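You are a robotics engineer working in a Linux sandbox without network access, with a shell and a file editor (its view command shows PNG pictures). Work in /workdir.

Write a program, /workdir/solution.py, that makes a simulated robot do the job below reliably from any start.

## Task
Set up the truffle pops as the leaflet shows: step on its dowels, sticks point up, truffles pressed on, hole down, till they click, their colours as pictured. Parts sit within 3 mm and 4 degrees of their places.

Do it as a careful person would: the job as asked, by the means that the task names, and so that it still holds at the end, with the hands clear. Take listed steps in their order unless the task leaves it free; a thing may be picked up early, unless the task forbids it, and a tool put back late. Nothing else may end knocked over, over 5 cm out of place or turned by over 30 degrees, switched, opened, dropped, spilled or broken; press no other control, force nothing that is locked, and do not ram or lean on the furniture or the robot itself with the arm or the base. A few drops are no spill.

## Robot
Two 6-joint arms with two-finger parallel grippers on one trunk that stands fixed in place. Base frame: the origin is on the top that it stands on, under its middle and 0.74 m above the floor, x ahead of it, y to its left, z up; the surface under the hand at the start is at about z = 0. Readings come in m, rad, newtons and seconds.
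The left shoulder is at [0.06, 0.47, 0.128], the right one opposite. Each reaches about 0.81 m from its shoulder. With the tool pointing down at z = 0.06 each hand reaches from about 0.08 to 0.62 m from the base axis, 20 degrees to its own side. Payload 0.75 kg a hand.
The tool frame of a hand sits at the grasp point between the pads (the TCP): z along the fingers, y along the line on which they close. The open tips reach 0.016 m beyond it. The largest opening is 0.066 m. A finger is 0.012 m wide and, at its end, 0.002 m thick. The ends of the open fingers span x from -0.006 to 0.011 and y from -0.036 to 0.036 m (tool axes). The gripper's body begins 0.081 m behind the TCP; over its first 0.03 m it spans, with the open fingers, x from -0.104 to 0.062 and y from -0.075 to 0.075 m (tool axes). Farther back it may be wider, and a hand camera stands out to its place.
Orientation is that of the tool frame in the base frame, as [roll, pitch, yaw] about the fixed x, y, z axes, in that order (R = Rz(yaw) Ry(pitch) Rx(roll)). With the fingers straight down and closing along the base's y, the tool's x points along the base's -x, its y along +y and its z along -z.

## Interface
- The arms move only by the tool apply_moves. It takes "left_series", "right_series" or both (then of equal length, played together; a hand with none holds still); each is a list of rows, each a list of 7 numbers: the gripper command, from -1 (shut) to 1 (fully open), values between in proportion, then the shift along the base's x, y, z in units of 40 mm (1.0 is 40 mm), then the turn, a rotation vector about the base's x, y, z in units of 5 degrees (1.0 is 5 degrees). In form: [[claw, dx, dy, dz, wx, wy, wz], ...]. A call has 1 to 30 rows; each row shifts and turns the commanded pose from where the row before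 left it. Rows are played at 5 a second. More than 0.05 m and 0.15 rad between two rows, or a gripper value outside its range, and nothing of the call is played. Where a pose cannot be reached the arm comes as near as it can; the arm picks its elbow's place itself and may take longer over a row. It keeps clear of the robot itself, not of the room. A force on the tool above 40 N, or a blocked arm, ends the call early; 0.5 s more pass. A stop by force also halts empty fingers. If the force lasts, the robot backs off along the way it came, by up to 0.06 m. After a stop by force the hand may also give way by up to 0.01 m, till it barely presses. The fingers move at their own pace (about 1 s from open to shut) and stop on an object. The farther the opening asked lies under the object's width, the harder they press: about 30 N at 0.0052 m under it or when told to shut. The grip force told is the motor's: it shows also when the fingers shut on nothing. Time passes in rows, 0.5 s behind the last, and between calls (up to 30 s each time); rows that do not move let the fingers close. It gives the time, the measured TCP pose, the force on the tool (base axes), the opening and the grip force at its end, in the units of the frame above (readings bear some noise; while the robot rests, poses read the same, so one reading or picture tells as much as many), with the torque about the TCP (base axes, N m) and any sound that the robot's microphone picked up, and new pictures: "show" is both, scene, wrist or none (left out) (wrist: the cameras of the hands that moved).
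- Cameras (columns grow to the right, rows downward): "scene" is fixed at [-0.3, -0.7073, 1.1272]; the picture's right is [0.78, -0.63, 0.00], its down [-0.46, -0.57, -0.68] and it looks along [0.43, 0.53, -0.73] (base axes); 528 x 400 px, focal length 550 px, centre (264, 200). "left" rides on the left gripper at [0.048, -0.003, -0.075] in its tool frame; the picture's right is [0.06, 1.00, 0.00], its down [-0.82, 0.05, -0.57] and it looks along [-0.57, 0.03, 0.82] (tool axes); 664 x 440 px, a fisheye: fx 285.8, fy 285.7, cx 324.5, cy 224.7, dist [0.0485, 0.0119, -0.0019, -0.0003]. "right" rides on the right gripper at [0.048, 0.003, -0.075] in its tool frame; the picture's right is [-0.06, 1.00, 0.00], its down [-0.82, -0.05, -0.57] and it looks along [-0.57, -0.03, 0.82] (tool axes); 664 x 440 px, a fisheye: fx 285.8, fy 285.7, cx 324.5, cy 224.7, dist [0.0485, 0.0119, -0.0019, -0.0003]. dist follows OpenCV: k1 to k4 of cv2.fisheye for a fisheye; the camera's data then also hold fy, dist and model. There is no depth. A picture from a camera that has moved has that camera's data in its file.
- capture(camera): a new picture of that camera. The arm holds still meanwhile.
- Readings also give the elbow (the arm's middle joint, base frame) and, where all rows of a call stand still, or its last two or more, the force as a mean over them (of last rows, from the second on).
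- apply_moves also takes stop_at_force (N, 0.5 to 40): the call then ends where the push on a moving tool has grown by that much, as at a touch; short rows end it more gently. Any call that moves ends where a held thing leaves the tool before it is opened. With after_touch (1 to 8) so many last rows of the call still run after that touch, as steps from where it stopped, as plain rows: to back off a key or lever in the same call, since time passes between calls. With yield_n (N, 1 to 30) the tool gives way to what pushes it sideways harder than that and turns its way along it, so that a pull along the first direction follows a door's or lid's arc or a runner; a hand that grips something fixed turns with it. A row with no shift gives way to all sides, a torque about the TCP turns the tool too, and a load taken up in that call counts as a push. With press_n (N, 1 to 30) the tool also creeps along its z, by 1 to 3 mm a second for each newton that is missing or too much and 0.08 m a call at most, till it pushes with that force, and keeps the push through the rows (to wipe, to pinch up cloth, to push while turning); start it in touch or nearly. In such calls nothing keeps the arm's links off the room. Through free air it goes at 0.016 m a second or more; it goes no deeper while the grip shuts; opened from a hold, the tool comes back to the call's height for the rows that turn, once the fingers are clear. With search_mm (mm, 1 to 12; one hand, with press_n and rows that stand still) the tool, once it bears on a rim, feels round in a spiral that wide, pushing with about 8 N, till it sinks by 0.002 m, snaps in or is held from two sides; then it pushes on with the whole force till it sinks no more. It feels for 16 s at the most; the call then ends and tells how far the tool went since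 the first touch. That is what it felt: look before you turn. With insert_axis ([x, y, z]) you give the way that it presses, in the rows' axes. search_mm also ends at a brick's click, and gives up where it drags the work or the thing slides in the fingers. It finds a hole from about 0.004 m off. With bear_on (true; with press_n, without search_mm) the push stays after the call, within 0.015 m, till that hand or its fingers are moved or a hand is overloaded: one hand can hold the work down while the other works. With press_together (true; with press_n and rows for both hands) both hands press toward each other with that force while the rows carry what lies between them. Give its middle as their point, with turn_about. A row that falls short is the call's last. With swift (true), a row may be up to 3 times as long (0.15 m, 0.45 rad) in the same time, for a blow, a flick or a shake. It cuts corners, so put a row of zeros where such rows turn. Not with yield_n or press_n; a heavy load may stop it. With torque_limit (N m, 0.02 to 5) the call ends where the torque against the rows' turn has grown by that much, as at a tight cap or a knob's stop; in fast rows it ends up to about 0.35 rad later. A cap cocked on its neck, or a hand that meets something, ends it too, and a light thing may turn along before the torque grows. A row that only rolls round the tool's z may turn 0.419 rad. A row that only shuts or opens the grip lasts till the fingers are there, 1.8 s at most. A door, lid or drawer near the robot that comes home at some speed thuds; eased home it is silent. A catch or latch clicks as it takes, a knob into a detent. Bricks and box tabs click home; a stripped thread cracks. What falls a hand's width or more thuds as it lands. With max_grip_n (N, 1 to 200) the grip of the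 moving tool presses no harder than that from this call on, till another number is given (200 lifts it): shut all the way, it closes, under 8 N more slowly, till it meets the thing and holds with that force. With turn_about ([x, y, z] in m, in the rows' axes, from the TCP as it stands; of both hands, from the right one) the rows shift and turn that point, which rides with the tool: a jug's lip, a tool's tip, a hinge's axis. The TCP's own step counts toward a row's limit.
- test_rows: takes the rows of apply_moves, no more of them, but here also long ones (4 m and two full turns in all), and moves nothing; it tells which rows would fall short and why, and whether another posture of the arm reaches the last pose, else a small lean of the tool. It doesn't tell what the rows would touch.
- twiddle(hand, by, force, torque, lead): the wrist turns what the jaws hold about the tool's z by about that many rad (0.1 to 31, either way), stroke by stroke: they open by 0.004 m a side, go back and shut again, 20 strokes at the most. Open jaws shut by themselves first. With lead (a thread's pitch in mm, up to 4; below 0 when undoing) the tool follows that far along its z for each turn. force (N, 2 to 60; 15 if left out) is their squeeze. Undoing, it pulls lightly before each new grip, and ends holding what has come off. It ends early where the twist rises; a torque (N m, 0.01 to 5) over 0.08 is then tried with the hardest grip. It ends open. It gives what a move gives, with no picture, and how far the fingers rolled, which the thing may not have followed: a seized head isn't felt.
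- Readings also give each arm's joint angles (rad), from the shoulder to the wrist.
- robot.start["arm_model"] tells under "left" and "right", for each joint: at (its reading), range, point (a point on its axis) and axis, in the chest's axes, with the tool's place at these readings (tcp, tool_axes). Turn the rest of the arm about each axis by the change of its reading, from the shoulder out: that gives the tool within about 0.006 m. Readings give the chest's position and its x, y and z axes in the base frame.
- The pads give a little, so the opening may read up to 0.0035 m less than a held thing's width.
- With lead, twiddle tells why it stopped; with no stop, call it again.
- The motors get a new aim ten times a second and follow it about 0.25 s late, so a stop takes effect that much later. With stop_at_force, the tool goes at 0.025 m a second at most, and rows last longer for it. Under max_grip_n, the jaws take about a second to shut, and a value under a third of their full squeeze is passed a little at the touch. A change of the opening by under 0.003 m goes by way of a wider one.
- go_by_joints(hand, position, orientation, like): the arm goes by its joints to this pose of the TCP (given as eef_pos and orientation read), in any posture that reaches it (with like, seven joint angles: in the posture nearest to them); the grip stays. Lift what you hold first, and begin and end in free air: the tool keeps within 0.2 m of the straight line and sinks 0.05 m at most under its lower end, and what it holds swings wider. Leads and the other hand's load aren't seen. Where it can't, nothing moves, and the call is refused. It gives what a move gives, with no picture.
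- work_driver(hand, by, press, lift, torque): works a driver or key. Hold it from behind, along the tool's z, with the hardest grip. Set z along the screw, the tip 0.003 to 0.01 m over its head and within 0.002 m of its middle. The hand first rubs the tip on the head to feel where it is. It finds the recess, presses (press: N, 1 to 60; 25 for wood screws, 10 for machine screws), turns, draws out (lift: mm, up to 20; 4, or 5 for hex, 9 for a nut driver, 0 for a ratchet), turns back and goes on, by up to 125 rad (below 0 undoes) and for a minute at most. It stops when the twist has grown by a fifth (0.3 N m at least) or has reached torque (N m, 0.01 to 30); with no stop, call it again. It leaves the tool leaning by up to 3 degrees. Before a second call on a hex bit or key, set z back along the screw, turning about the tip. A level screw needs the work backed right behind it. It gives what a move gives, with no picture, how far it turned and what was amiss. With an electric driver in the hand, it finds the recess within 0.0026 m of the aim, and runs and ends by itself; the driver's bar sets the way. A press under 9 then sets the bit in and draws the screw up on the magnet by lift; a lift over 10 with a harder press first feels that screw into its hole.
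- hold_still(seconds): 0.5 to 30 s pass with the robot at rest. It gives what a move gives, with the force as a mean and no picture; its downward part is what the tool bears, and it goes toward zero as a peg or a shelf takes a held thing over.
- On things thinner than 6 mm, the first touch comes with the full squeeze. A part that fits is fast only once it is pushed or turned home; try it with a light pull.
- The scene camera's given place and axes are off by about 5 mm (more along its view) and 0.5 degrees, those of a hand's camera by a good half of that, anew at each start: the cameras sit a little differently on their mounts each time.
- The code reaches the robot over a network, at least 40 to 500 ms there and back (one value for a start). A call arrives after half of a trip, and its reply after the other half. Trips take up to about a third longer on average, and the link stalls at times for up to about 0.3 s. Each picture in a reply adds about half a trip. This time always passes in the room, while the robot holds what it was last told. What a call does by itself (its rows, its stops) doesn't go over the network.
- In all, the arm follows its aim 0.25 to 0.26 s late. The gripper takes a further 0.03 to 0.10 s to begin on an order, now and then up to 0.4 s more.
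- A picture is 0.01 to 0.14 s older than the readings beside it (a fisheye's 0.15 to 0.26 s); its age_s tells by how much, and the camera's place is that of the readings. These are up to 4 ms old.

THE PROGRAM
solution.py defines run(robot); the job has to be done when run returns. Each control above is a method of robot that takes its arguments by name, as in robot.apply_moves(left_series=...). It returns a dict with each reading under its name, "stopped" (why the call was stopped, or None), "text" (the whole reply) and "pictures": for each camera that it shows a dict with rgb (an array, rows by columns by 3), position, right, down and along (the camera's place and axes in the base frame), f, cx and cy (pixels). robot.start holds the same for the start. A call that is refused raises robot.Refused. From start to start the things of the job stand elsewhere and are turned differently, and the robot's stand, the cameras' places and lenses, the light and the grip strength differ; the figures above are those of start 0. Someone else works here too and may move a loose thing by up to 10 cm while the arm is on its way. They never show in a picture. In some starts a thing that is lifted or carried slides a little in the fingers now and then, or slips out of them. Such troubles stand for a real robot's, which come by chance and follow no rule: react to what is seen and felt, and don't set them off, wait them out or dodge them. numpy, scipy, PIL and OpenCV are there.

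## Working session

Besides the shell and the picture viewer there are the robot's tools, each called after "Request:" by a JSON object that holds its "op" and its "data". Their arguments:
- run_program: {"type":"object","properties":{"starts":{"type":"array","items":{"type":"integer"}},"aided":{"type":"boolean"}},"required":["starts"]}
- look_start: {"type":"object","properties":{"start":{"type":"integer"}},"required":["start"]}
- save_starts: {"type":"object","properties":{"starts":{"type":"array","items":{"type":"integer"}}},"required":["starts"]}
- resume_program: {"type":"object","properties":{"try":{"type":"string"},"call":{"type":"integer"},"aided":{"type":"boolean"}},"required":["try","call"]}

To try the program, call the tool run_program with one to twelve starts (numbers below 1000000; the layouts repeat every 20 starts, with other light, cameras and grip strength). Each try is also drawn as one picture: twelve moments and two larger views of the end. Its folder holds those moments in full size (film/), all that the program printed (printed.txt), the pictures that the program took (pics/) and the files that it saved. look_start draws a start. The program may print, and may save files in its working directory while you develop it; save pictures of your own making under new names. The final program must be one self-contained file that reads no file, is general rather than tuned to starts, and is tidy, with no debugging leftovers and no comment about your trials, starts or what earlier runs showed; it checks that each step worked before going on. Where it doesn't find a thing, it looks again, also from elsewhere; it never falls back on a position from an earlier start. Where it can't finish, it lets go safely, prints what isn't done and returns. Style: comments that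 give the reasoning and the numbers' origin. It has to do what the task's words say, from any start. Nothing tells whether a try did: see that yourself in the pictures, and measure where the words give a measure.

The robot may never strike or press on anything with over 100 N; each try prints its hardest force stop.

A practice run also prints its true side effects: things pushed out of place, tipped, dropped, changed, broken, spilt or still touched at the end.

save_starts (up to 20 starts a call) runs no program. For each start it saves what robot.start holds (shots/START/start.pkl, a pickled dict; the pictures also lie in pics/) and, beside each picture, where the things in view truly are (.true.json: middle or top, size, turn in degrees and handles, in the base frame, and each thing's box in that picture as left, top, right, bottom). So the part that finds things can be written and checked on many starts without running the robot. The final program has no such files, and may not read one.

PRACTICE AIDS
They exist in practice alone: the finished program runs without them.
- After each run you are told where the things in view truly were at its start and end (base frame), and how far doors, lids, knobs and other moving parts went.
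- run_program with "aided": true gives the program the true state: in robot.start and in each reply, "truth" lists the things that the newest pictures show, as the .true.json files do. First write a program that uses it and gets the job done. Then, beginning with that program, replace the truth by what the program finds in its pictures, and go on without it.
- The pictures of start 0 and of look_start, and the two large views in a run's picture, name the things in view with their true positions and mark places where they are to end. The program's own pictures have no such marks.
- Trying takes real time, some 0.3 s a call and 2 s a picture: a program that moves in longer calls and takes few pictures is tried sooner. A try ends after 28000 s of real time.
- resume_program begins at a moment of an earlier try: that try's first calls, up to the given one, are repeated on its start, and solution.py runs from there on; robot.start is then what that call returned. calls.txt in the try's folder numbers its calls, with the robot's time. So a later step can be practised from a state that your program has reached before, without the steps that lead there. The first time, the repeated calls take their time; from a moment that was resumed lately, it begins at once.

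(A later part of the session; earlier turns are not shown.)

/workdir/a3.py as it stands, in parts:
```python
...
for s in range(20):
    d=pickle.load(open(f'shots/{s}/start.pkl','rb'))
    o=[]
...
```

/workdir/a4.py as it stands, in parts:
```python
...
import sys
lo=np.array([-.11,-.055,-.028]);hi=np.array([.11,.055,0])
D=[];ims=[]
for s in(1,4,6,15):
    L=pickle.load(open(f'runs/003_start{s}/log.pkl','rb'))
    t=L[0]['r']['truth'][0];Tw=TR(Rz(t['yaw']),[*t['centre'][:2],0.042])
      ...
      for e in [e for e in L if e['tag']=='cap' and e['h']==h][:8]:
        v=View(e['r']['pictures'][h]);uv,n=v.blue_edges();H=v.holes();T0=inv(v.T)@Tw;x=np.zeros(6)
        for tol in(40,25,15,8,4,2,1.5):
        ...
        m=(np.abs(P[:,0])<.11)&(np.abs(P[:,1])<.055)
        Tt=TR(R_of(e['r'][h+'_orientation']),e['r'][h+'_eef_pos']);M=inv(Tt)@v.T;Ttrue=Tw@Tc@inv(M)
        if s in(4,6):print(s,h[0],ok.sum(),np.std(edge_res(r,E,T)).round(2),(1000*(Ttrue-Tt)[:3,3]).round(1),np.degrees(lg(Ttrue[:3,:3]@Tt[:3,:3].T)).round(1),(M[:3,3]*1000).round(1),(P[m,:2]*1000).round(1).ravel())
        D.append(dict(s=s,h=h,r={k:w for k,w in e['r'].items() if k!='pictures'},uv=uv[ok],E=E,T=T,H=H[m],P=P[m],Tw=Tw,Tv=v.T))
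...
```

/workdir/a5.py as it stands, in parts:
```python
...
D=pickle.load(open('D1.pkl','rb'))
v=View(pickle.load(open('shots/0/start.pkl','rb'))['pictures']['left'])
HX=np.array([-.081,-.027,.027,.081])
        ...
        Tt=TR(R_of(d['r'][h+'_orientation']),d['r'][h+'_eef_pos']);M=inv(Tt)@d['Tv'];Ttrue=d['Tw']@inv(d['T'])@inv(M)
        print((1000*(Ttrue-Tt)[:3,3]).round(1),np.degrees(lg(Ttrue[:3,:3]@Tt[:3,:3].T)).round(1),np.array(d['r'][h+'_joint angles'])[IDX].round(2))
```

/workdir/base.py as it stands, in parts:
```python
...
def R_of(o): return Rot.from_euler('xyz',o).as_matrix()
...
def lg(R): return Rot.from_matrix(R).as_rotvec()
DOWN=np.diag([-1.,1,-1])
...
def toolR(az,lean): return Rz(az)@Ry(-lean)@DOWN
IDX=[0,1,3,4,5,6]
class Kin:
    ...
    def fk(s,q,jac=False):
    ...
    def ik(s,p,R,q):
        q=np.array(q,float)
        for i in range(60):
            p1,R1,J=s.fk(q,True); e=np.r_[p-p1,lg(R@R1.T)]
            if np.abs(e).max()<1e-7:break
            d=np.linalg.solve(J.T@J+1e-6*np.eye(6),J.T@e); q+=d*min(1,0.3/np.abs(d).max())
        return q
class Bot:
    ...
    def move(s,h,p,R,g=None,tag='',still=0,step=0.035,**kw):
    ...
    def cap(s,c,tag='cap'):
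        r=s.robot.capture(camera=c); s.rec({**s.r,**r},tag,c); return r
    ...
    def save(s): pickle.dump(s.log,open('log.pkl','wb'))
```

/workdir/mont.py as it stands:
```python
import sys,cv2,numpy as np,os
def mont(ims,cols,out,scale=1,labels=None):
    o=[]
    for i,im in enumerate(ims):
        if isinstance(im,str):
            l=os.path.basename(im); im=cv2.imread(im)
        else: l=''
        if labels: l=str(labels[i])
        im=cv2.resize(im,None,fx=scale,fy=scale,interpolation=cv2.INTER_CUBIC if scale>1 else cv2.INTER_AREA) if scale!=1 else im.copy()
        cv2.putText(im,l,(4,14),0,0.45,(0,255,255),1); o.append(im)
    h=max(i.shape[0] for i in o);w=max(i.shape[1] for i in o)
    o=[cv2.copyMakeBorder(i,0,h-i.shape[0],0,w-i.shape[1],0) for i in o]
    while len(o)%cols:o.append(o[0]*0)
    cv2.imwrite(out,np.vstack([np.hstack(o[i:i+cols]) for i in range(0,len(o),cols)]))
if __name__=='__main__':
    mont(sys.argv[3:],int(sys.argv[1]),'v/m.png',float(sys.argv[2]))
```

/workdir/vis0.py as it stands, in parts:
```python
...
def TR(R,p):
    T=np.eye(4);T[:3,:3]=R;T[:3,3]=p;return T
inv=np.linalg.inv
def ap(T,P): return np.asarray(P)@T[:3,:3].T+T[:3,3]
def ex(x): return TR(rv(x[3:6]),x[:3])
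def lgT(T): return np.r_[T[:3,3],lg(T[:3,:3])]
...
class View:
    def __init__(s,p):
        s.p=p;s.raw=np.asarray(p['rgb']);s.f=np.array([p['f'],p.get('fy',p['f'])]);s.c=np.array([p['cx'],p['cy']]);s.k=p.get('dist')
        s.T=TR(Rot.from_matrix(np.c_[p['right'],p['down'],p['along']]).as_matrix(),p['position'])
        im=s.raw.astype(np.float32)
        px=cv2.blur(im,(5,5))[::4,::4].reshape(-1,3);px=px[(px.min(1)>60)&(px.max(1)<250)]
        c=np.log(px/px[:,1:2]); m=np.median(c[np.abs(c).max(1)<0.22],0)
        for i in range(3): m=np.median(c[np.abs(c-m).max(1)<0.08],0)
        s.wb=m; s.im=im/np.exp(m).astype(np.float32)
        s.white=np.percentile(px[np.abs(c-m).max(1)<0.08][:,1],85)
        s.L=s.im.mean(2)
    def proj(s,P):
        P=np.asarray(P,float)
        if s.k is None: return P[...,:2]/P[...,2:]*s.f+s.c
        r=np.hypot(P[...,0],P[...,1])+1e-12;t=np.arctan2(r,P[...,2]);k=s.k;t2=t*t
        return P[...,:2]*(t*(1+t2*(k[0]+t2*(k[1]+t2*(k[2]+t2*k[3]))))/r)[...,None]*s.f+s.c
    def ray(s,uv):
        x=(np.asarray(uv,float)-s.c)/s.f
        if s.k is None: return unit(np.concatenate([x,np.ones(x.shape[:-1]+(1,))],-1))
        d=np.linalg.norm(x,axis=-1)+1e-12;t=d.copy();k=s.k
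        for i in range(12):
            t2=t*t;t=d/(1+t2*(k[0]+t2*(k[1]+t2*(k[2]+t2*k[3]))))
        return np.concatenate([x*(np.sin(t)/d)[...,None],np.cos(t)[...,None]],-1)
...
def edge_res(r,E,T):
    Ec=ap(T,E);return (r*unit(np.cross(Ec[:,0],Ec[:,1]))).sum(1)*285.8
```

```bash
cd /workdir && sed -i 's/-.055,-.028/-.055,-.022/; s/0.042\])/0.036])/; s/if s in(4,6):print/if 0:print/' a4.py && python3 a4.py && cat > a6.py <<'E'
from vis0 import *
D=pickle.load(open('D1.pkl','rb'))
v=View(pickle.load(open('shots/0/start.pkl','rb'))['pictures']['left'])
HX=np.array([-.081,-.027,.027,.081])
for d in D:
    E=d['E'];r=v.ray(d['uv']);P=np.c_[HX[np.abs(d['P'][:,:1]-HX).argmin(1)],-.029+0*d['P'][:,0],0*d['P'][:,0]]
    m=np.linalg.norm(P-d['P'],axis=1)<.006
    f=lambda x:np.r_[edge_res(r,E,ex(x)@d['T'])*.15,(v.proj(ap(ex(x)@d['T'],P))-d['H'][:,:2])[m].ravel()]
    o=least_squares(f,np.zeros(6));d['T']=ex(o.x)@d['T'];d['c']=o.cost
print(np.round([d['c'] for d in D],1))
for s in(1,4,6,15):
  st=pickle.load(open(f'shots/{s}/start.pkl','rb'));K={h:Kin(st,h) for h in('left','right')}
  DD=[d for d in D if d['s']==s];M={}
  for h in K:
    Ms=[inv(TR(R_of(d['r'][h+'_orientation']),d['r'][h+'_eef_pos']))@d['Tv'] for d in DD if d['h']==h]
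    M[h]=ex(np.mean([lgT(m) for m in Ms],0))
    print(h,'M',lgT(M[h])*1000,np.std([lgT(m) for m in Ms],0)*1000)
  for d in DD:
    Tt=d['Tv']@inv(M[d['h']]);d['q']=K[d['h']].ik(Tt[:3,3],Tt[:3,:3],np.array(d['r'][d['h']+'_joint angles'])[IDX])
  def res(x,raw=False):
    o=[]
    for d in DD:
        h=d['h'];y=x[3:21] if h=='left' else x[21:39]
        J=K[h].fk(d['q'],True)[2]
        p,R=K[h].fk(d['q']+y[:6]-y[12:18]*J[2]);Tp=TR(R,p)@ex(y[6:12])
        Tm=d['Tw']@ex([x[0],x[1],0,0,0,x[2]])@inv(d['T'])@inv(M[h])
        o.append(np.r_[(Tm-Tp)[:3,3]*1000,np.degrees(lg(Tm[:3,:3]@Tp[:3,:3].T))])
    if raw:return np.array(o)
    sd=np.r_[[.03]*6,[.003]*3,[.005]*3,[.03]*6]
    return np.r_[(np.array(o)/[.5,.5,.5,.2,.2,.2]).ravel(),x/np.r_[.0003,.0003,.005,sd,sd]]
  o=least_squares(res,np.zeros(39));r=res(o.x,True)
  print(s,'rms',r.std(0).round(2),'max',np.abs(r).max(0).round(2))
  for y in(o.x[3:21],o.x[21:]): print('  ',np.degrees(y[:6]).round(1),(y[6:9]*1000).round(1),np.degrees(y[9:12]).round(1),y[12:].round(3))
  if s==4:print(r.round(2))
E
python3 a6.py
```

```text
[0.3 0.4 0.7 0.7 1.2 0.8 0.1 0.3 0.3 2.6 0.9 0.3 1.2 0.7 5.5 0.9 0.3 1.4 0.8 4.  1.9 0.4 0.5 0.6 0.2 0.4 0.9 2.  0.2 0.3 0.6 1.3 0.2 0.4 0.4 6.2 4.2 0.5 1.7 0.7 0.2 0.3
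 0.5 0.2 0.2 0.4 0.3 0.8 2.9 0.4 0.3 0.8 0.4 0.7 1.  0.3 0.3 0.4 0.3 0.6 0.8 0.2 0.5 0.8]
left M [  47.9627   -2.2251  -75.5294 -490.1104 -458.0469 1458.6643] [0.34   0.2924 0.1848 1.7832 0.8151 0.707 ]
right M [  47.7759    2.9016  -75.5991 -472.1367 -497.6367 1573.523 ] [0.2075 0.2221 0.2207 1.3259 1.8912 1.3614]
1 rms [0.52 0.43 1.02 0.35 0.24 0.24] max [1.27 1.02 2.33 0.86 0.54 0.78]
   [-0.7  0.6 -1.1 -0.1  1.3  1.9] [-1.3 -1.  -1.9] [ 0.3 -0.3 -0.1] [ 0.     0.017  0.044 -0.001  0.006  0.   ]
   [-1.2 -0.4  1.1  4.  -0.2 -1.2] [-0.7 -2.7 -2.4] [-0.3 -0.1 -0. ] [-0.     0.026 -0.046 -0.008  0.025 -0.   ]
left M [  47.9311   -3.3805  -75.4633 -490.4658 -460.4497 1461.8743] [0.3511 0.2592 0.1581 1.6415 1.2887 0.8042]
right M [  47.2601    2.5473  -75.5135 -470.071  -500.2366 1575.1223] [0.1418 0.1079 0.1165 0.6982 1.6421 0.8561]
4 rms [0.52 0.27 0.62 0.16 0.38 0.13] max [1.12 0.58 1.41 0.41 0.93 0.25]
   [ 0.2  0.2  0.6 -0.5 -0.7 -1.2] [ 1.9  2.1 -4. ] [-0.1 -0.2  0. ] [-0.     0.018 -0.025 -0.01   0.041 -0.   ]
   [ 0.5  0.8  0.3 -0.6 -1.  -2.6] [-2.5 -1.9  4.2] [-0.  -0.5 -0.1] [ 0.     0.002 -0.012 -0.013  0.014  0.   ]
[[-0.92  0.   -0.14  0.   -0.43 -0.07]
 [ 0.19  0.18 -0.07 -0.16 -0.05 -0.17]
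 [ 0.04  0.31 -0.17 -0.21 -0.04 -0.16]
 [ 1.12  0.45  1.41  0.41  0.93  0.22]
 [ 0.4   0.39 -0.14 -0.03  0.2  -0.1 ]
 [ 0.   -0.28 -1.31  0.03 -0.39 -0.04]
 [-0.16  0.02  0.53  0.13  0.01  0.25]
 [-0.6  -0.58  0.05 -0.03 -0.49 -0.11]
 [-0.59 -0.06 -0.24 -0.06 -0.14  0.08]
 [-0.15  0.05  0.22  0.03 -0.02  0.05]
 [ 0.03  0.17 -0.03  0.05 -0.32  0.08]
 [ 1.01  0.21  1.01 -0.35  0.74 -0.2 ]
 [-0.26 -0.01 -0.38  0.05 -0.03  0.13]
 [ 0.31 -0.08 -0.87  0.05 -0.17 -0.03]
 [ 0.17 -0.42  0.28  0.   -0.03 -0.03]
 [-0.33 -0.03  0.05  0.1  -0.33  0.13]]
left M [  46.8132   -3.1975  -75.0888 -489.4347 -461.0777 1458.359 ] [0.2979 0.4317 0.2815 0.9164 0.8503 0.4253]
right M [  47.159     2.9967  -75.3956 -470.0705 -496.5174 1573.6921] [0.1972 0.1691 0.2316 0.679  0.8232 0.7596]
6 rms [0.86 0.44 0.61 0.11 0.45 0.1 ] max [2.28 1.14 1.92 0.19 1.19 0.24]
   [ 0.  -0.7 -0.  -2.   1.1  2.5] [-2.  -2.9 -0.1] [ 0.1  0.  -0.1] [-0.     0.035  0.012  0.003  0.05  -0.   ]
   [ 1.2  0.3 -0.1 -1.3 -1.6  2.4] [-1.3 -1.5  5.3] [ 0.5 -0.2  0.1] [ 0.     0.008  0.007  0.011  0.    -0.   ]
left M [  46.9923   -2.9132  -75.2413 -488.9558 -462.0868 1461.0302] [0.1481 0.3783 0.2318 1.0578 0.6729 0.6772]
right M [  47.3984    3.1     -75.4064 -469.5303 -498.4648 1576.022 ] [0.2459 0.1142 0.1914 0.841  0.8547 0.7232]
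15 rms [0.65 1.35 0.31 0.48 0.16 0.08] max [1.63 4.51 0.46 1.67 0.49 0.19]
   [ 0.6 -0.7 -0.  -2.1 -0.6 -4.2] [1.5 1.2 9.4] [-0.2  0.   0.1] [ 0.     0.016  0.004  0.026  0.053 -0.   ]
   [ 0.5  1.1 -0.8 -1.2 -0.2 -1.4] [ 4.1 -0.7 -3.4] [ 0.3 -0.1 -0. ] [ 0.    -0.004  0.018 -0.001 -0.012 -0.   ]
```

```bash
cd /workdir
cat > a7.py <<'E'
from vis0 import *
from mont import mont
ims=[]
for s in(0,3,8,15):
    d=pickle.load(open(f'shots/{s}/start.pkl','rb'))
    for h in('left','right'):
        im=d['pictures'][h]['rgb'][130:240,180:480,::-1]
        ims.append((255*(im/255)**0.5).astype(np.uint8))
mont(ims,2,'v/m.png',3)
E
python3 a7.py
cat base.py > solution.py; cat >> solution.py <<'E'
def run(robot):
    b=Bot(robot)
    b.move('right',[0.25,-0.2,0.25],DOWN)
    b.move('left',[0.25,0.1,0.14],toolR(0,0),g=0)
    b.move('right',[0.25,-0.1,0.15],toolR(90,50))
    for az in(0,-30,-60,-90,-135,-180):
        b.move('left',[0.25,0.1,0.14],toolR(az,0),g=0,still=1);b.cap('right')
    b.move('right',[0.25,-0.02,0.13],toolR(90,50))
    for az in(-180,-90):
        b.move('left',[0.25,0.1,0.14],toolR(az,0),g=0,still=1);b.cap('right')
    b.save()
E
```

```text
(no output)
```

View /workdir/v/m.png

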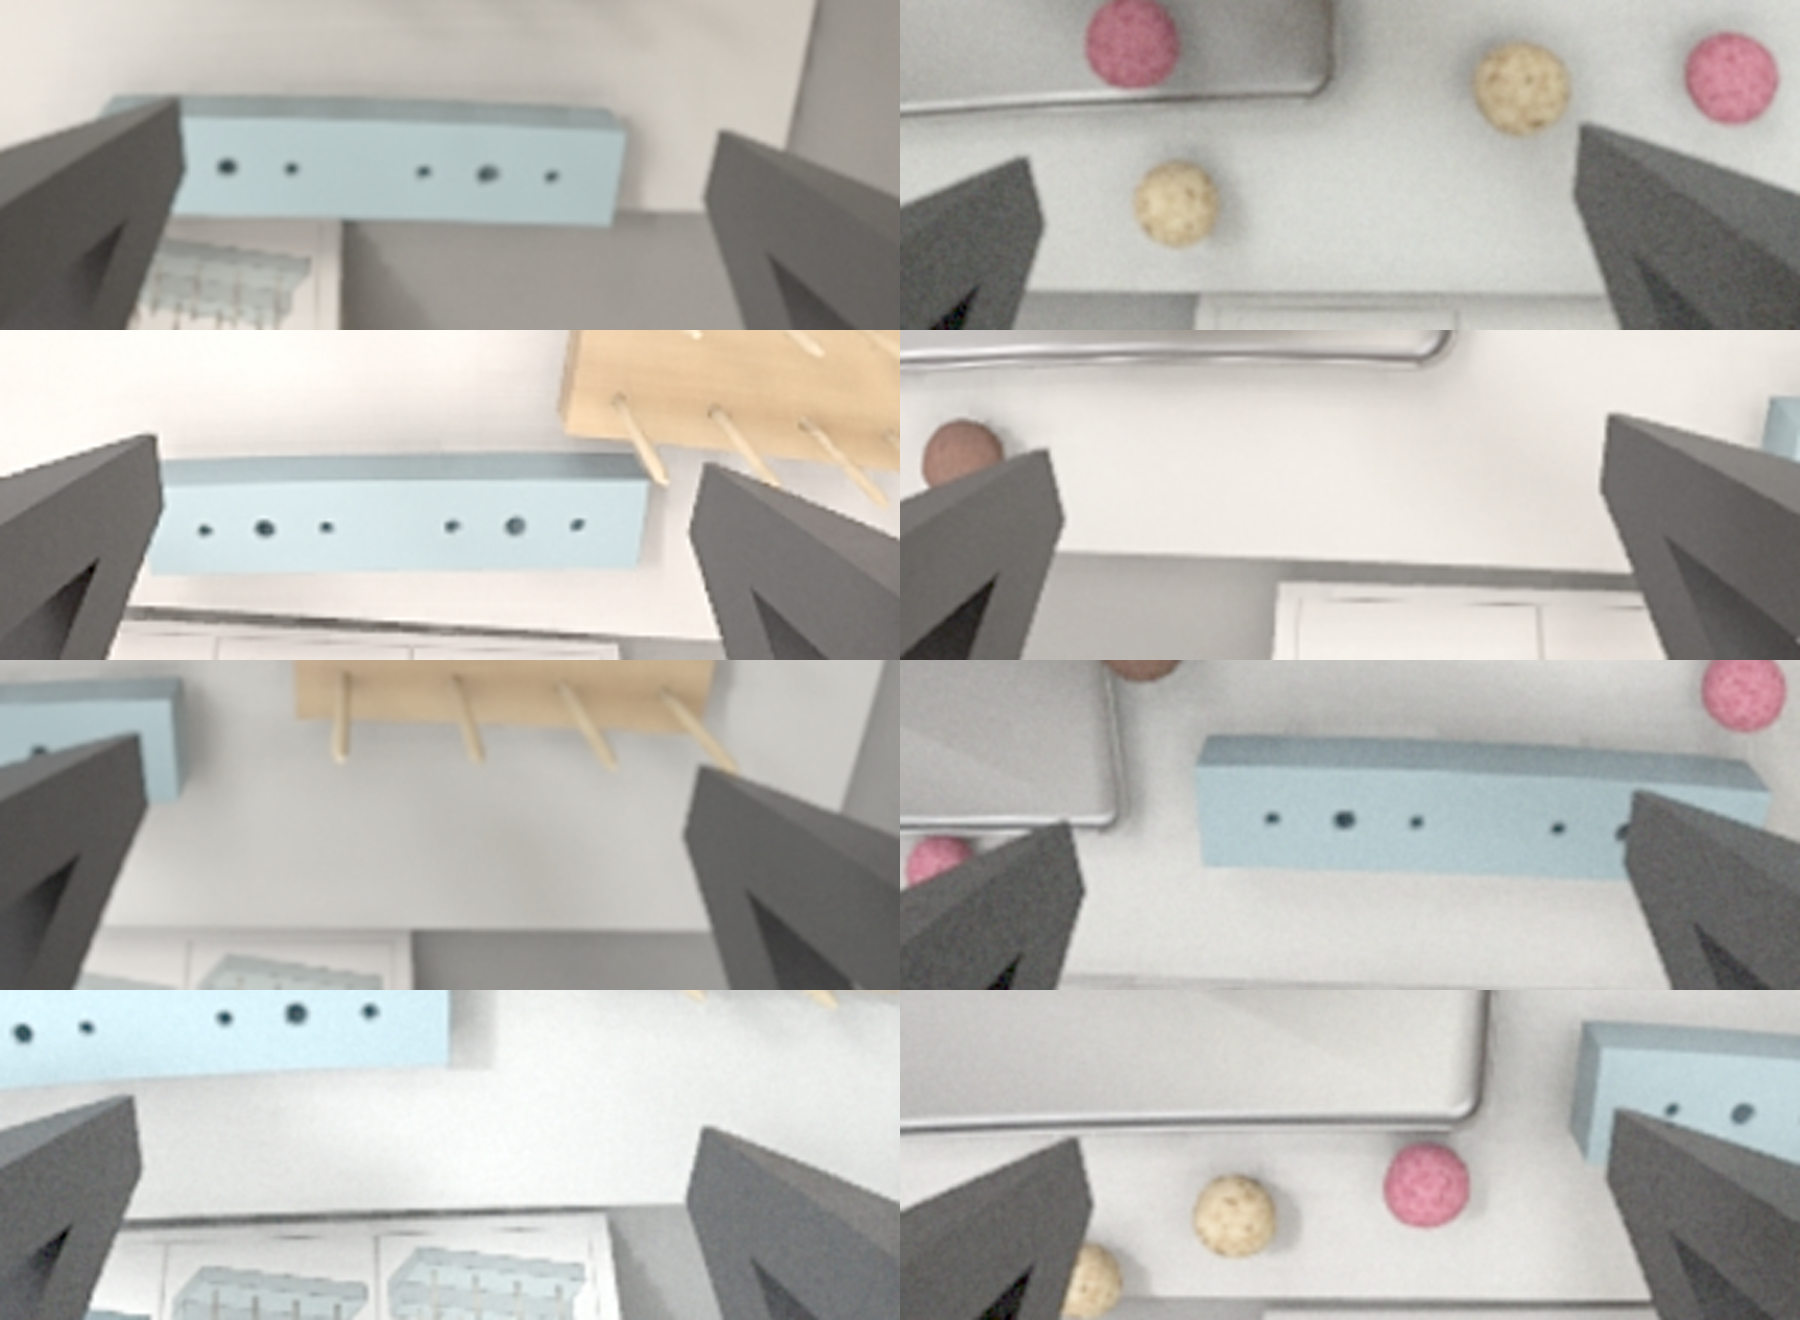

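Request:
{"op": "run_program", "data": {"starts": [3], "aided": true}}

```text
start 3: the program ran to its end; ended at 24 s after 20 calls; force stops 0; side effects: none; picture: runs/004_start3/film.png
truly, at the start (base frame, m): pop stand middle [0.175, 0.106, 0.034], turned -135.0 degrees; upper step middle [0.416, 0.197, 0.029], turned 94.0 degrees; pop stick middle [0.304, 0.413, 0.07], turned -91.0 degrees; pop stick middle [0.304, 0.371, 0.07], turned -91.0 degrees; pop stick middle [0.303, 0.329, 0.07], turned -91.0 degrees; pop stick middle [0.303, 0.287, 0.07], turned -91.0 degrees; pop stick middle [0.354, 0.412, 0.07], turned -91.0 degrees; pop stick middle [0.354, 0.37, 0.07], turned -91.0 degrees; pop stick middle [0.353, 0.328, 0.07], turned -91.0 degrees; pop stick middle [0.353, 0.286, 0.07], turned -91.0 degrees; raspberry truffle middle [0.24, -0.163, 0.029], turned -47.0 degrees; cocoa truffle middle [0.432, -0.217, 0.029], turned 52.0 degrees; almond truffle middle [0.291, -0.346, 0.015], turned -175.0 degrees; raspberry truffle middle [0.408, -0.309, 0.029], turned -153.0 degrees; almond truffle middle [0.213, -0.268, 0.029], turned 20.0 degrees; raspberry truffle middle [0.293, -0.071, 0.033], turned 51.0 degrees
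truly, at the end (base frame, m): pop stand middle [0.175, 0.106, 0.034], turned -135.0 degrees; upper step middle [0.416, 0.197, 0.029], turned 94.0 degrees; pop stick middle [0.304, 0.413, 0.07], turned -91.0 degrees; pop stick middle [0.304, 0.371, 0.07], turned -91.0 degrees; pop stick middle [0.303, 0.329, 0.07], turned -91.0 degrees; pop stick middle [0.303, 0.287, 0.07], turned -91.0 degrees; pop stick middle [0.354, 0.412, 0.07], turned -91.0 degrees; pop stick middle [0.354, 0.37, 0.07], turned -91.0 degrees; pop stick middle [0.353, 0.328, 0.07], turned -91.0 degrees; pop stick middle [0.353, 0.286, 0.07], turned -91.0 degrees; raspberry truffle middle [0.24, -0.163, 0.029], turned -47.0 degrees; cocoa truffle middle [0.432, -0.217, 0.029], turned 52.0 degrees; almond truffle middle [0.291, -0.346, 0.015], turned -175.0 degrees; raspberry truffle middle [0.408, -0.309, 0.029], turned -153.0 degrees; almond truffle middle [0.213, -0.268, 0.029], turned 20.0 degrees; raspberry truffle middle [0.293, -0.071, 0.033], turned 51.0 degrees
```

```bash
cd /workdir && cat > a8.py <<'E'
from vis0 import *
from mont import mont
L=pickle.load(open('runs/004_start3/log.pkl','rb'));C=[e for e in L if e['tag']=='cap'];ims=[]
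# rectify onto the tool's mid-plane, grid 20 mm
for i,axis in((0,0),(3,1),(5,0),(6,0),(7,1),(2,1)):
    r=C[i]['r'];v=View(r['pictures']['right']);T=inv(v.T)@TR(R_of(r['left_orientation']),r['left_eef_pos'])
    a,z=np.meshgrid(np.arange(-.12,.12,.0004),np.arange(-.2,.04,.0004));P=np.zeros(a.shape+(3,));P[...,axis]=a;P[...,2]=z
    uv=v.proj(ap(T,P)).astype(np.float32);im=cv2.remap(v.raw[...,::-1].copy(),uv[...,0],uv[...,1],cv2.INTER_CUBIC)
    im=(255*(im/255)**.5).astype(np.uint8);im[::50,::3]=(0,0,255);im[::3,::50]=(0,0,255);cv2.circle(im,(300,500),4,(0,255,0),-1);ims.append(im)
mont(ims,3,'v/m.png',1)
E
python3 a8.py
```

```text
(no output)
```

View /workdir/v/m.png

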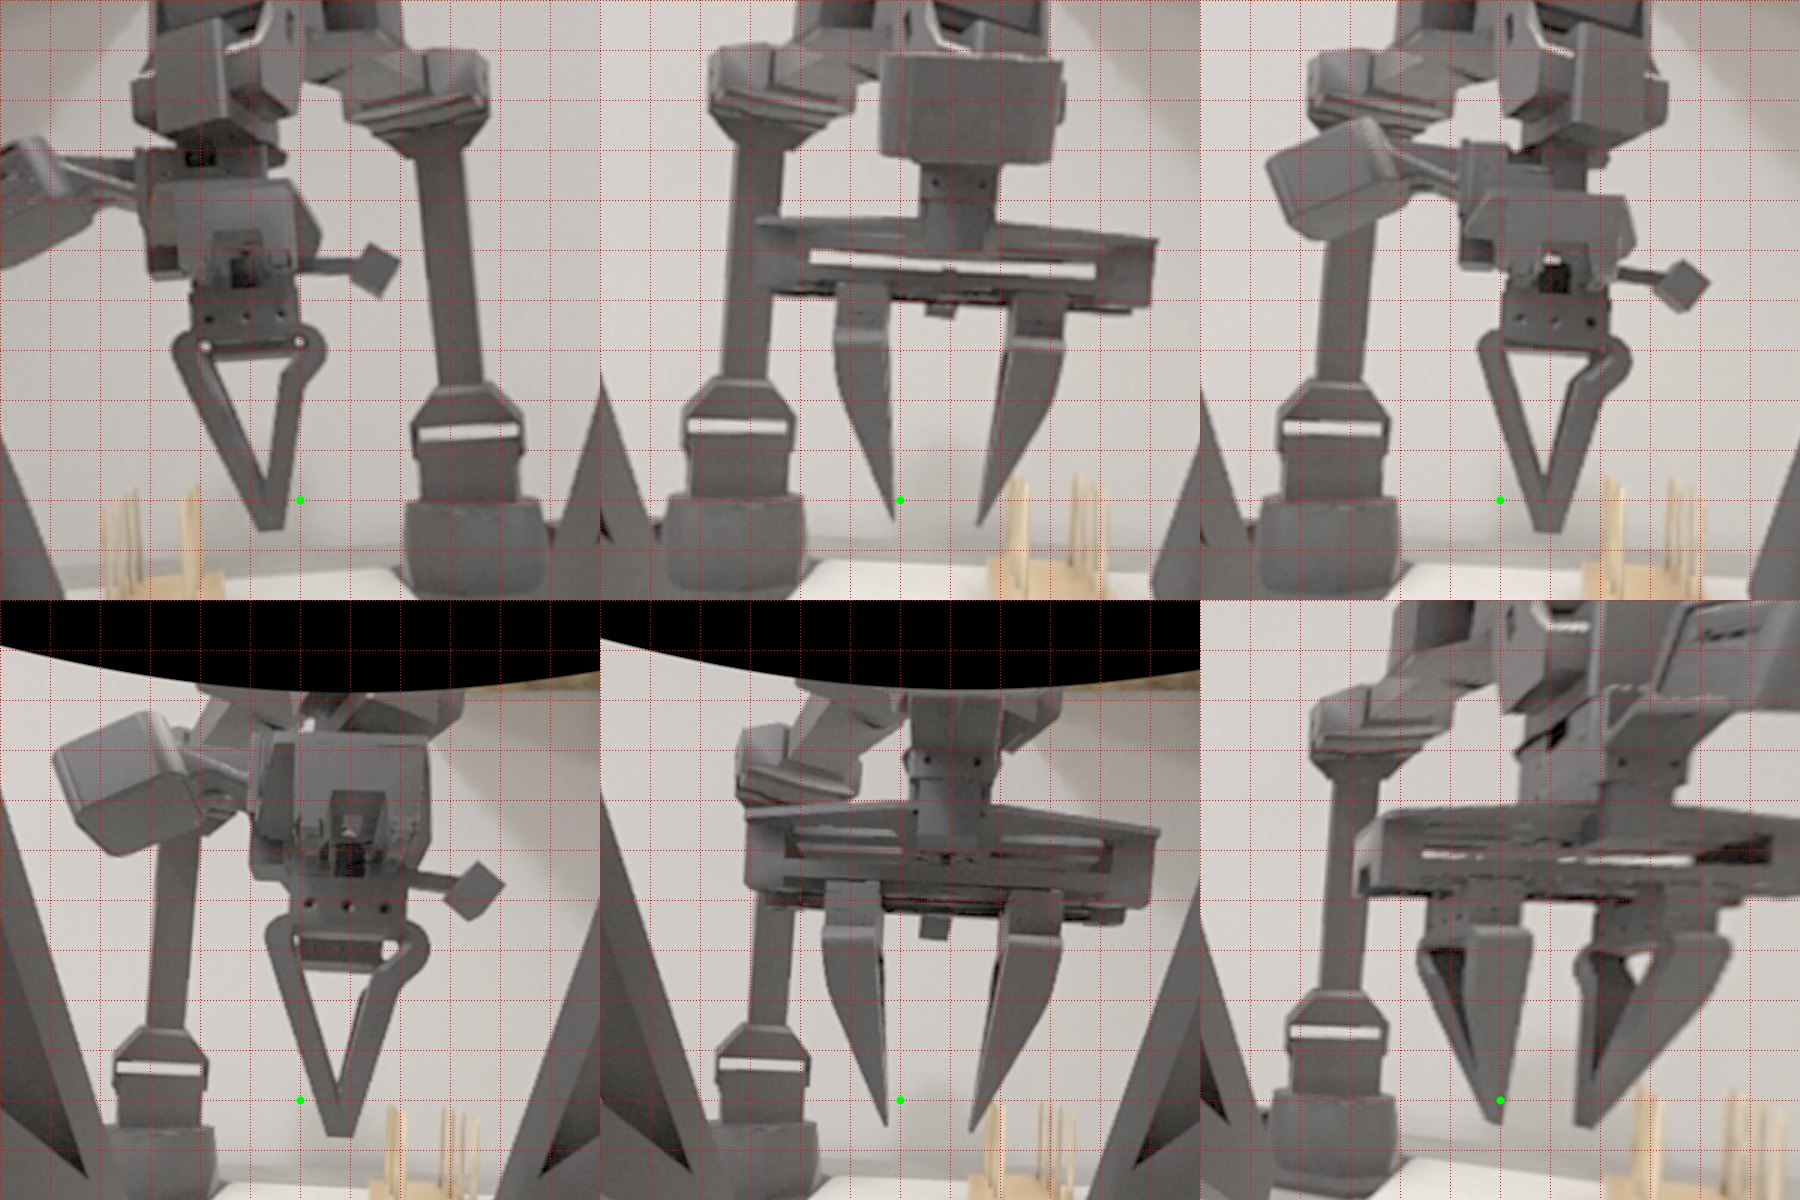

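```bash
cd /workdir
mkdir -p src && cat > src/10_geom.py <<'E'
import itertools

import cv2
import numpy as np
from scipy import ndimage
from scipy.spatial.transform import Rotation

# ---------------------------------------------------------------------------
# Geometry. Lengths are in m and poses are 4 x 4 matrices.
# ---------------------------------------------------------------------------

DEG = np.pi / 180
X, Y, UP = np.eye(3)
inv, norm = np.linalg.inv, np.linalg.norm


def unit(v):
    return v / (norm(v, axis=-1, keepdims=True) + 1e-12)


def turn(vector):
    """Rotation matrix of a rotation vector."""
    return cv2.Rodrigues(np.asarray(vector, float))[0]


def turn_of(matrix):
    """Rotation vector of a rotation matrix."""
    return Rotation.from_matrix(matrix).as_rotvec()


def turn_between(a, b):
    """The least rotation that takes direction a to direction b."""
    return turn(unit(np.cross(a, b)) * angle(a, b))


def angle(a, b):
    return np.arctan2(norm(np.cross(a, b), axis=-1), np.sum(a * b, axis=-1))


def pose(point=(0, 0, 0), axes=None):
    result = np.eye(4)
    result[:3, 3] = point
    if axes is not None:
        result[:3, :3] = axes
    return result


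def nudge(six):
    """The pose made of a shift and a rotation vector."""
    return pose(six[:3], turn(six[3:]))


def nudge_of(frame):
    return np.r_[frame[:3, 3], turn_of(frame[:3, :3])]


def carry(frame, points):
    return np.asarray(points) @ frame[:3, :3].T + frame[:3, 3]


def raised(frame, height):
    return pose(UP * height) @ frame


def at_height(frame, z):
    return raised(frame, z - frame[2, 3])


def heading(vector):
    return np.arctan2(vector[1], vector[0])


def level(azimuth):
    return np.array([np.cos(azimuth), np.sin(azimuth), 0.0])


def tool_axes(azimuth, lean):
    """Fingers down, then swung by `lean` toward `azimuth`; they close along a level line."""
    return turn(UP * azimuth) @ turn(Y * (np.pi - lean))


def circle(count):
    angles = np.arange(count) * 2 * np.pi / count
    return np.c_[np.cos(angles), np.sin(angles)]

E
cat > src/30_view.py <<'E'

# ---------------------------------------------------------------------------
# Pictures
# ---------------------------------------------------------------------------


def sample(image, pixels):
    """Bilinear values of an image at (column, row) places."""
    if image.ndim == 3:
        return np.stack([sample(image[..., i], pixels) for i in range(3)], axis=-1)
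    pixels = np.asarray(pixels)
    return ndimage.map_coordinates(image, [pixels[..., 1], pixels[..., 0]], order=1, mode="nearest")


class View:
    """One picture with its lens, and the edges and holes found in it."""

    def __init__(self, picture):
        self.focal = np.array([picture["f"], picture.get("fy", picture["f"])])
        self.centre = np.array([picture["cx"], picture["cy"]])
        self.dist = picture.get("dist")
        axes = np.c_[picture["right"], picture["down"], picture["along"]]
        self.frame = pose(picture["position"], turn(turn_of(axes)))
        self.raw = np.asarray(picture["rgb"])
        self.size = np.array(self.raw.shape[1::-1])
        self.rgb, self.white = self._balanced()
        self.soft = cv2.GaussianBlur(self.rgb, (0, 0), 1.1)
        self.light = self.soft.mean(axis=2)
        red, green, blue = np.moveaxis(self.soft, 2, 0)
        # Colour differences are nil on board, tray, counter and their shadows. Being linear in
        # the pixel values, they keep an edge in place however blurred the picture is.
        self.shade = {"blue": (green + blue) / 2 - red, "wood": red - blue,
                      "warm": red - (green + blue) / 2, "dark": -self.light}
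        self._found = {}

    def _balanced(self):
        """Take out the colour cast: most of any picture is grey board, counter and wall."""
        image = self.raw.astype(np.float32)
        pixels = cv2.blur(image, (5, 5))[::4, ::4].reshape(-1, 3) + 1
        pixels = pixels[(pixels.min(axis=1) > 50) & (pixels.max(axis=1) < 250)]
        tint = np.log(pixels / pixels[:, 1:2])
        cast, white = np.zeros(3, np.float32), 150.0
        for spread in (0.25, 0.08, 0.08, 0.08):
            grey = np.abs(tint - cast).max(axis=1) < spread
            if grey.any():
                cast, white = np.median(tint[grey], axis=0), np.percentile(pixels[grey, 1], 85)
        return image / np.exp(cast), white

    def _bent(self, theta):
        return 1 + sum(k * theta ** (2 * i + 2) for i, k in enumerate(self.dist))

    def project(self, points):
        """Pixels of points that are given in the camera's frame."""
        points = np.asarray(points, float)
        if self.dist is None:
            return points[..., :2] / np.maximum(points[..., 2:], 1e-6) * self.focal + self.centre
        theta = np.arctan2(norm(points[..., :2], axis=-1), points[..., 2])[..., None]
        theta = np.minimum(theta, 1.5)
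        return unit(points[..., :2]) * theta * self._bent(theta) * self.focal + self.centre

    def rays(self, pixels):
        """Unit rays of pixels, in the camera's frame."""
        flat = (np.asarray(pixels, float) - self.centre) / self.focal
        radius = norm(flat, axis=-1, keepdims=True)
        theta = np.arctan(radius)
        if self.dist is not None:
            for _ in range(8):
                theta = radius / self._bent(theta)
        return np.concatenate([unit(flat) * np.sin(theta), np.cos(theta)], axis=-1)

    def pixels(self, points):
        """Pixels of points that are given in the base frame."""
        return self.project(carry(inv(self.frame), points))

    def shows(self, pixels, margin=3):
        inside = np.all((pixels >= margin) & (pixels < self.size - margin), axis=-1)
        return inside & (norm(pixels - self.centre, axis=-1) < 325 - margin)  # the fisheye's rim

    def tint(self, kind):
        """A colour difference as a share of the brightness."""
        if ("tint", kind) not in self._found:
            self._found["tint", kind] = self.shade[kind] / (self.light + 10)
        return self._found["tint", kind]

    def edges(self, kind):
        """Subpixel outline points of one kind of thing: their rays, and the way to its inside."""
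        if kind not in self._found:
            slope = np.dstack([cv2.Sobel(self.shade[kind], -1, 1, 0),
                               cv2.Sobel(self.shade[kind], -1, 0, 1)]) / 8
            steep = np.hypot(slope[..., 0], slope[..., 1])
            rows, columns = np.nonzero(steep > (4.0 if kind == "dark" else 1.8))  # over the grain
            places, inward = np.c_[columns, rows].astype(float), unit(slope[rows, columns])
            before, here, after = (sample(steep, places + k * inward) for k in (-1, 0, 1))
            crest = (here > before) & (here >= after) & self.shows(places, 5)
            shift = 0.5 * (before - after) / np.minimum(before - 2 * here + after, -1e-6)
            places, inward = (places + inward * shift[:, None])[crest], inward[crest]
            inner, outer = places + 3 * inward, places - 4 * inward
            if kind == "dark":
                keep = sample(self.light, inner) < 0.4 * self.white
            else:
                # An edge against something black is a finger's outline, not the thing's.
                keep = sample(self.light, outer) > 0.25 * self.white
                keep &= sample(self.tint(kind), inner) > 0.12
                outside = sample(self.tint(kind), outer)
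                keep &= np.abs(outside) < 0.09 if kind == "blue" else outside < 0.16
            rays = self.rays(places[keep])
            self._found[kind] = rays, unit(self.rays((places + inward)[keep]) - rays)
        return self._found[kind]

    def holes(self):
        """Rays to the dark spots that have blue all round them."""
        if "holes" not in self._found:
            green = cv2.GaussianBlur(self.rgb[..., 1], (0, 0), 0.7)
            depth = 1 - green / (cv2.morphologyEx(green, cv2.MORPH_CLOSE, np.ones((45, 45))) + 1)
            _, _, boxes, middles = cv2.connectedComponentsWithStats((depth > 0.4).astype(np.uint8))
            spots = []
            for (left, top, width, height, area), middle in zip(boxes[1:], middles[1:]):
                half = np.array([width, height]) / 2
                ring = middle + circle(16) * (half + 4)
                if area < 4 or half.max() > 25 or not self.shows(ring, 1).all():
                    continue
                if sample(self.tint("blue"), ring).min() < 0.1 or sample(depth, ring).max() > 0.3:
                    continue
                if sample(self.tint("blue"), middle + circle(16) * half).min() < -0.05:
                    continue  # the shaded side of a dowel
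                rows, columns = np.mgrid[top - 3:top + height + 3, left - 3:left + width + 3]
                grid = np.c_[columns.ravel(), rows.ravel()]
                darkness = 1 - sample(green, grid) / np.median(sample(green, ring))
                weight = np.clip(darkness - 0.15, 1e-6, 0.25)
                spots.append(weight @ grid / weight.sum())
            self._found["holes"] = self.rays(np.reshape(spots, (-1, 2)))
        return self._found["holes"]


class Fit:
    """The pose of a shape before a camera, refined from a guess against edges and holes.

    `shape(eye)` gives the outline as seen from `eye` in the shape's own frame: a dict from kind
    of edge to line segments, and the middles of its holes. `spread` is the guess's covariance.
    """

    EDGE_WEIGHT = 0.5   # per pixel: neighbouring edge points err alike, so each counts little
    HOLE_WEIGHT = 2.5

    def __init__(self, view, shape, guess, spread, reach):
        self.view, self.guess = view, guess
        prior = inv(spread)
        self.change = np.zeros(6)
        gates = [reach]
        while gates[-1] > 1.5:
            gates.append(max(1.5, gates[-1] * 0.65))
        for gate in gates + [1.5]:
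            misses, weight = self._match(shape, gate)
            for _ in range(2):
                miss = misses(self.change)
                slope = np.stack([misses(self.change + d) - miss for d in np.eye(6) * 1e-6], 1) * 1e6
                trust = (weight * 1.5 / gate) ** 2 / (1 + (miss / (0.4 * gate)) ** 2)
                stiffness = prior + slope.T @ (slope * trust[:, None])
                self.change -= np.linalg.solve(stiffness, prior @ self.change + slope.T @ (trust * miss))
        self.pose = guess @ nudge(self.change)
        self.spread = inv(stiffness)
        self.surprise = float(np.sqrt(self.change @ prior @ self.change))

    def _match(self, shape, gate):
        """Pair what is seen with the shape's nearest parts, up to `gate` pixels away."""
        focal = self.view.focal[0]
        frame = self.guess @ nudge(self.change)
        outlines, holes = shape(inv(frame)[:3, 3])
        lines = []
        for kind, segments in outlines.items():
            rays, inward = self.view.edges(kind)
            start, end = np.moveaxis(unit(carry(frame, segments)), 1, 0)
            normals = unit(np.cross(start, end))
            alongside = (rays @ np.cross(normals, start).T > 0.006) & (rays @ np.cross(end, normals).T > 0.006)
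            gap = np.where(alongside & (inward @ normals.T > 0.9), np.abs(rays @ normals.T) * focal, np.inf)
            near = gap.min(axis=1) < gate
            lines.append((rays[near], segments, gap.argmin(axis=1)[near]))
        spots = self.view.holes() if len(holes) else np.zeros((0, 3))
        holes = np.reshape(holes, (-1, 3))[:len(spots) and None]
        if len(spots):
            gap = norm(unit(carry(frame, holes))[:, None] - spots, axis=2) * focal
            nearest = gap.argmin(axis=1)
            near = (gap.min(axis=1) < gate + 1) & (gap.argmin(axis=0)[nearest] == np.arange(len(holes)))
            holes, spots = holes[near], spots[nearest[near]]
        self.support = np.concatenate([np.bincount(which, minlength=len(s)) for _, s, which in lines])
        self.edge_count, self.hole_count = int(self.support.sum()), len(holes)

        def misses(change):
            moved = self.guess @ nudge(change)
            parts = []
            for rays, segments, which in lines:
                ends = carry(moved, segments)
                parts.append(np.sum(rays * unit(np.cross(ends[:, 0], ends[:, 1]))[which], axis=1))
            return np.concatenate(parts + [(unit(carry(moved, holes)) - spots).ravel()]) * focal

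        return misses, np.repeat([self.EDGE_WEIGHT, self.HOLE_WEIGHT], [self.edge_count, 3 * len(holes)])


def facing(segments, eye, inside):
    """Order each segment's ends so that the point `inside` lies on its normal's side."""
    segments = np.array(segments, float)
    wrong = np.cross(segments[:, 0] - eye, segments[:, 1] - eye) @ (inside - eye) < 0
    segments[wrong] = segments[wrong, ::-1]
    return segments


def block_outline(size, eye, top=(0, 0, 0)):
    """The edges of a block between a face that is seen and one that isn't."""
    bounds = np.array([[-0.5, -0.5, -1], [0.5, 0.5, 0]]) * size + top
    seen = [eye < bounds[0], eye > bounds[1]]
    segments = []
    for axis, side_b, side_c in itertools.product(range(3), (0, 1), (0, 1)):
        b, c = (axis + 1) % 3, (axis + 2) % 3
        if seen[side_b][b] != seen[side_c][c]:
            ends = bounds.copy()
            ends[:, b], ends[:, c] = bounds[side_b, b], bounds[side_c, c]
            segments.append(ends)
    return facing(segments or [bounds], eye, bounds.mean(axis=0))

E
cat > a9.py <<'E'
exec(open('src/10_geom.py').read());exec(open('src/30_view.py').read())
import pickle
from scipy.optimize import least_squares
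np.set_printoptions(suppress=True,linewidth=170,precision=2)
def tool(r,h): return pose(r[h+'_eef_pos'],Rotation.from_euler('xyz',r[h+'_orientation']).as_matrix())
G=[]
for s in range(20):
    d=pickle.load(open(f'shots/{s}/start.pkl','rb'))
    for h in('left','right'):
        v=View(d['pictures'][h]);g=dict(s=s,h=h,M=inv(v.frame)@tool(d,h),V=[(v,d[h+'_opening'])])
        if s in(1,4,6,15):
            L=pickle.load(open(f'runs/003_start{s}/log.pkl','rb'))
            for e in [e for e in L if e['tag']=='cap' and e['h']==h][8:11]: g['V'].append((View(e['r']['pictures'][h]),e['r'][h+'_opening']))
        G.append(g)
print([w for v,w in G[2]['V']])
P=np.array([[5,0,16],[-5,0,16],[-24,4,-40],[5,1,16],[17,18,-25]])/1000.
def shp(P,w):
    def f(eye):
        S=[]
        for sg in(-1,1):
            Q=(P+[0,w/2,0])*[1,sg,1];S.append(facing([Q[[0,1]],Q[[1,2]],Q[[3,4]]],eye,Q[[0,1,2,4]].mean(0)))
        return {'dark':np.concatenate(S)},[]
    return f
S0=np.diag(np.r_[[.004]*3,[.006]*3]**2)
for it in range(4):
    obs=[]
    for gi,g in enumerate(G):
        for v,w in g['V']:
            F=Fit(v,shp(P,w),g['M'],S0,30); 
            if w>.06:g['x']=F.change;g['F']=F
            seg=shp(P,w)(inv(F.pose)[:3,3])[0]['dark'];rays,inw=v.edges('dark')
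            a,b=np.moveaxis(unit(carry(F.pose,seg)),1,0);N=unit(np.cross(a,b))
            gap=np.where((rays@np.cross(N,a).T>.012)&(rays@np.cross(b,N).T>.012)&(inw@N.T>.95),np.abs(rays@N.T)*286,1e9);ok=gap.min(1)<[8,4,2,1.5][it]
            ok&=(np.arange(len(ok))%4==0)|(gap.argmin(1)%3==0)
            obs.append((gi,w,rays[ok],gap.argmin(1)[ok]))
    free=np.ones((5,3),bool);free[2:,2]=False
    def res(x):
        Q=P.copy();Q[free]=x[:12];o=[]
        for gi,w,r,j in obs:
            T=G[gi]['M']@nudge(x[12+6*gi:18+6*gi]);seg=np.concatenate([((Q+[0,w/2,0])*[1,sg,1])[[[0,1],[1,2],[3,4]]] for sg in(-1,1)])
            e=carry(T,seg);o.append((r*unit(np.cross(e[:,0],e[:,1]))[j]).sum(1)*286*2)
        return np.concatenate(o+[(x[12:].reshape(-1,6)/np.sqrt(np.diag(S0))).ravel(),[(Q[0,2]-.016)/.0002,(Q[1,2]-.016)/.0002,(Q[0,0]+Q[1,0])/.0002]])
    o=least_squares(res,np.r_[P[free],np.ravel([g['x'] for g in G])],loss='soft_l1',x_scale=.001,max_nfev=8)
    P[free]=o.x[:12];print((P*1000).ravel(),o.fun.std())
Xs=o.x[12:].reshape(-1,6)*1000;print(Xs.mean(0),Xs.std(0))
for g,x in zip(G,Xs):
    if g['s'] in(1,4,6,15):print(g['s'],g['h'],-x,g['F'].support)
print(np.min([g['F'].support for g in G],0))
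E
time python3 a9.py
```

```text
[0.0659, 0.0659, 0.0331, 0.004]
[  5.03  -1.67  19.62  -5.61   0.45  19.9  -27.45   6.12 -40.     6.69   2.38  16.    15.41  19.71 -25.  ] 3.646096418500482
[  4.55  -0.04  22.02  -4.77  -0.04  21.66 -27.21   6.21 -40.     6.33   4.22  16.    14.43  22.4  -25.  ] 0.8153324972224764
[  1.33  -0.05  14.59  -2.18  -0.06  14.61 -22.08   5.48 -40.     7.45   0.98  16.    15.51  19.21 -25.  ] 0.3776641731263297
[  2.43  -0.08  16.42  -2.06  -0.04  15.49 -22.29   5.58 -40.     7.79   1.55  16.    15.91  19.6  -25.  ] 0.3562264281103195
[ 0.69  0.05 -0.13  0.22  0.04 -0.21] [2.67 1.94 3.17 3.56 2.66 3.59]
1 left [-2.4  -2.99 -1.92  3.57  0.4   0.89] [  5 171 116   5 171 129]
1 right [-2.   -1.1  -0.4   3.47 -1.58  9.49] [  5 173 124   4 164 113]
4 left [ 0.16  1.46 -3.24 -5.01 -0.35 -1.85] [  6 161 109   4 151 118]
4 right [-2.84 -1.67  6.65  3.95 -3.75 -0.33] [  7 185 144   4 187 133]
6 left [-2.06 -2.07 -3.08  4.31 -4.5   0.63] [  5 161 120   5 168 125]
6 right [-2.3  -2.38  4.14  6.08 -1.1   1.01] [  5 178 138   6 172 118]
15 left [-0.53  2.83  2.28 -4.53  3.22 -4.71] [  6 172 103   5 170 124]
15 right [ 3.1  -1.77 -2.78  3.49  1.59 -0.54] [  4 163 124   2 159 114]
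[  0 154  98   0 143 113]
real	0m46.899s
user	0m51.470s
sys	0m1.994s
```

```bash
cd /workdir && cat > a10.py <<'E'
exec(open('src/10_geom.py').read());exec(open('src/30_view.py').read())
import pickle
from mont import mont
from scipy.optimize import least_squares
np.set_printoptions(suppress=True,linewidth=170,precision=1)
S0=np.diag(np.r_[[.01]*3,[.04]*3]**2)
def ortho(v,T,z,xr,yr,res=.00025):
    x,y=np.meshgrid(np.arange(*xr,res),np.arange(*yr,res));uv=v.project(carry(T,np.dstack([x,y,0*x+z]))).astype(np.float32)
    im=cv2.remap(v.raw[...,::-1].copy(),uv[...,0],uv[...,1],cv2.INTER_CUBIC);im[::40,::4]=(0,0,255);im[::4,::40]=(0,0,255);return im
ims=[]
HL=[[x,-.029,0] for x in(-.081,-.027,.027,.081)]
L=pickle.load(open(f'runs/003_start6/log.pkl','rb'));t=L[0]['r']['truth'][0];Tw=pose([*t['centre'][:2],.036],turn(UP*t['yaw']*DEG))
v=View([e for e in L if e['tag']=='cap'][2]['r']['pictures']['left'])
F=Fit(v,lambda e:({'blue':block_outline([.22,.11,.022],e)},HL),inv(v.frame)@Tw,S0,40);print(F.support,F.hole_count,inv(F.pose)[:3,3]*1000)
ims.append(ortho(v,F.pose,.018,(0,.12),(-.06,.06)));ims.append(ortho(v,F.pose,0,(0,.12),(-.06,.06)));ims.append(ortho(v,F.pose,0,(0.015,.039),(-.041,-.017),.00005))
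L=pickle.load(open(f'runs/002_start0/log.pkl','rb'))
v=View(L[5]['pictures']['left']);Tw=pose([.461,.28,.044],turn(UP*89*DEG))
F=Fit(v,lambda e:({'blue':block_outline([.22,.044,.03],e)},[[x,0,0] for x in(-.081,-.054,-.027,.027,.054,.081)]),inv(v.frame)@Tw,S0,40);print(F.support,F.hole_count,F.change*1000)
ims.append(ortho(v,F.pose,0,(0,.12),(-.06,.06)))
corr=Tw@inv(F.pose)@inv(v.frame)
v=View(L[4]['pictures']['left']);T=inv(corr@v.frame)@pose([.334,.3,0],turn(UP*90*DEG))
ims.append(ortho(v,T,.034,(-.12,.12),(-.12,.12),.0005));ims.append(ortho(v,T,.038,(-.12,.12),(-.12,.12),.0005))
mont(ims,3,'v/m.png',1)
E
python3 a10.py
```

```text
[183 381 152 125] 3 [ -1.2  48.3 165.8]
[182 278  57  51   9  14] 6 [ -6.   -4.8  -2.9 -58.2  22.9  25.7]
```

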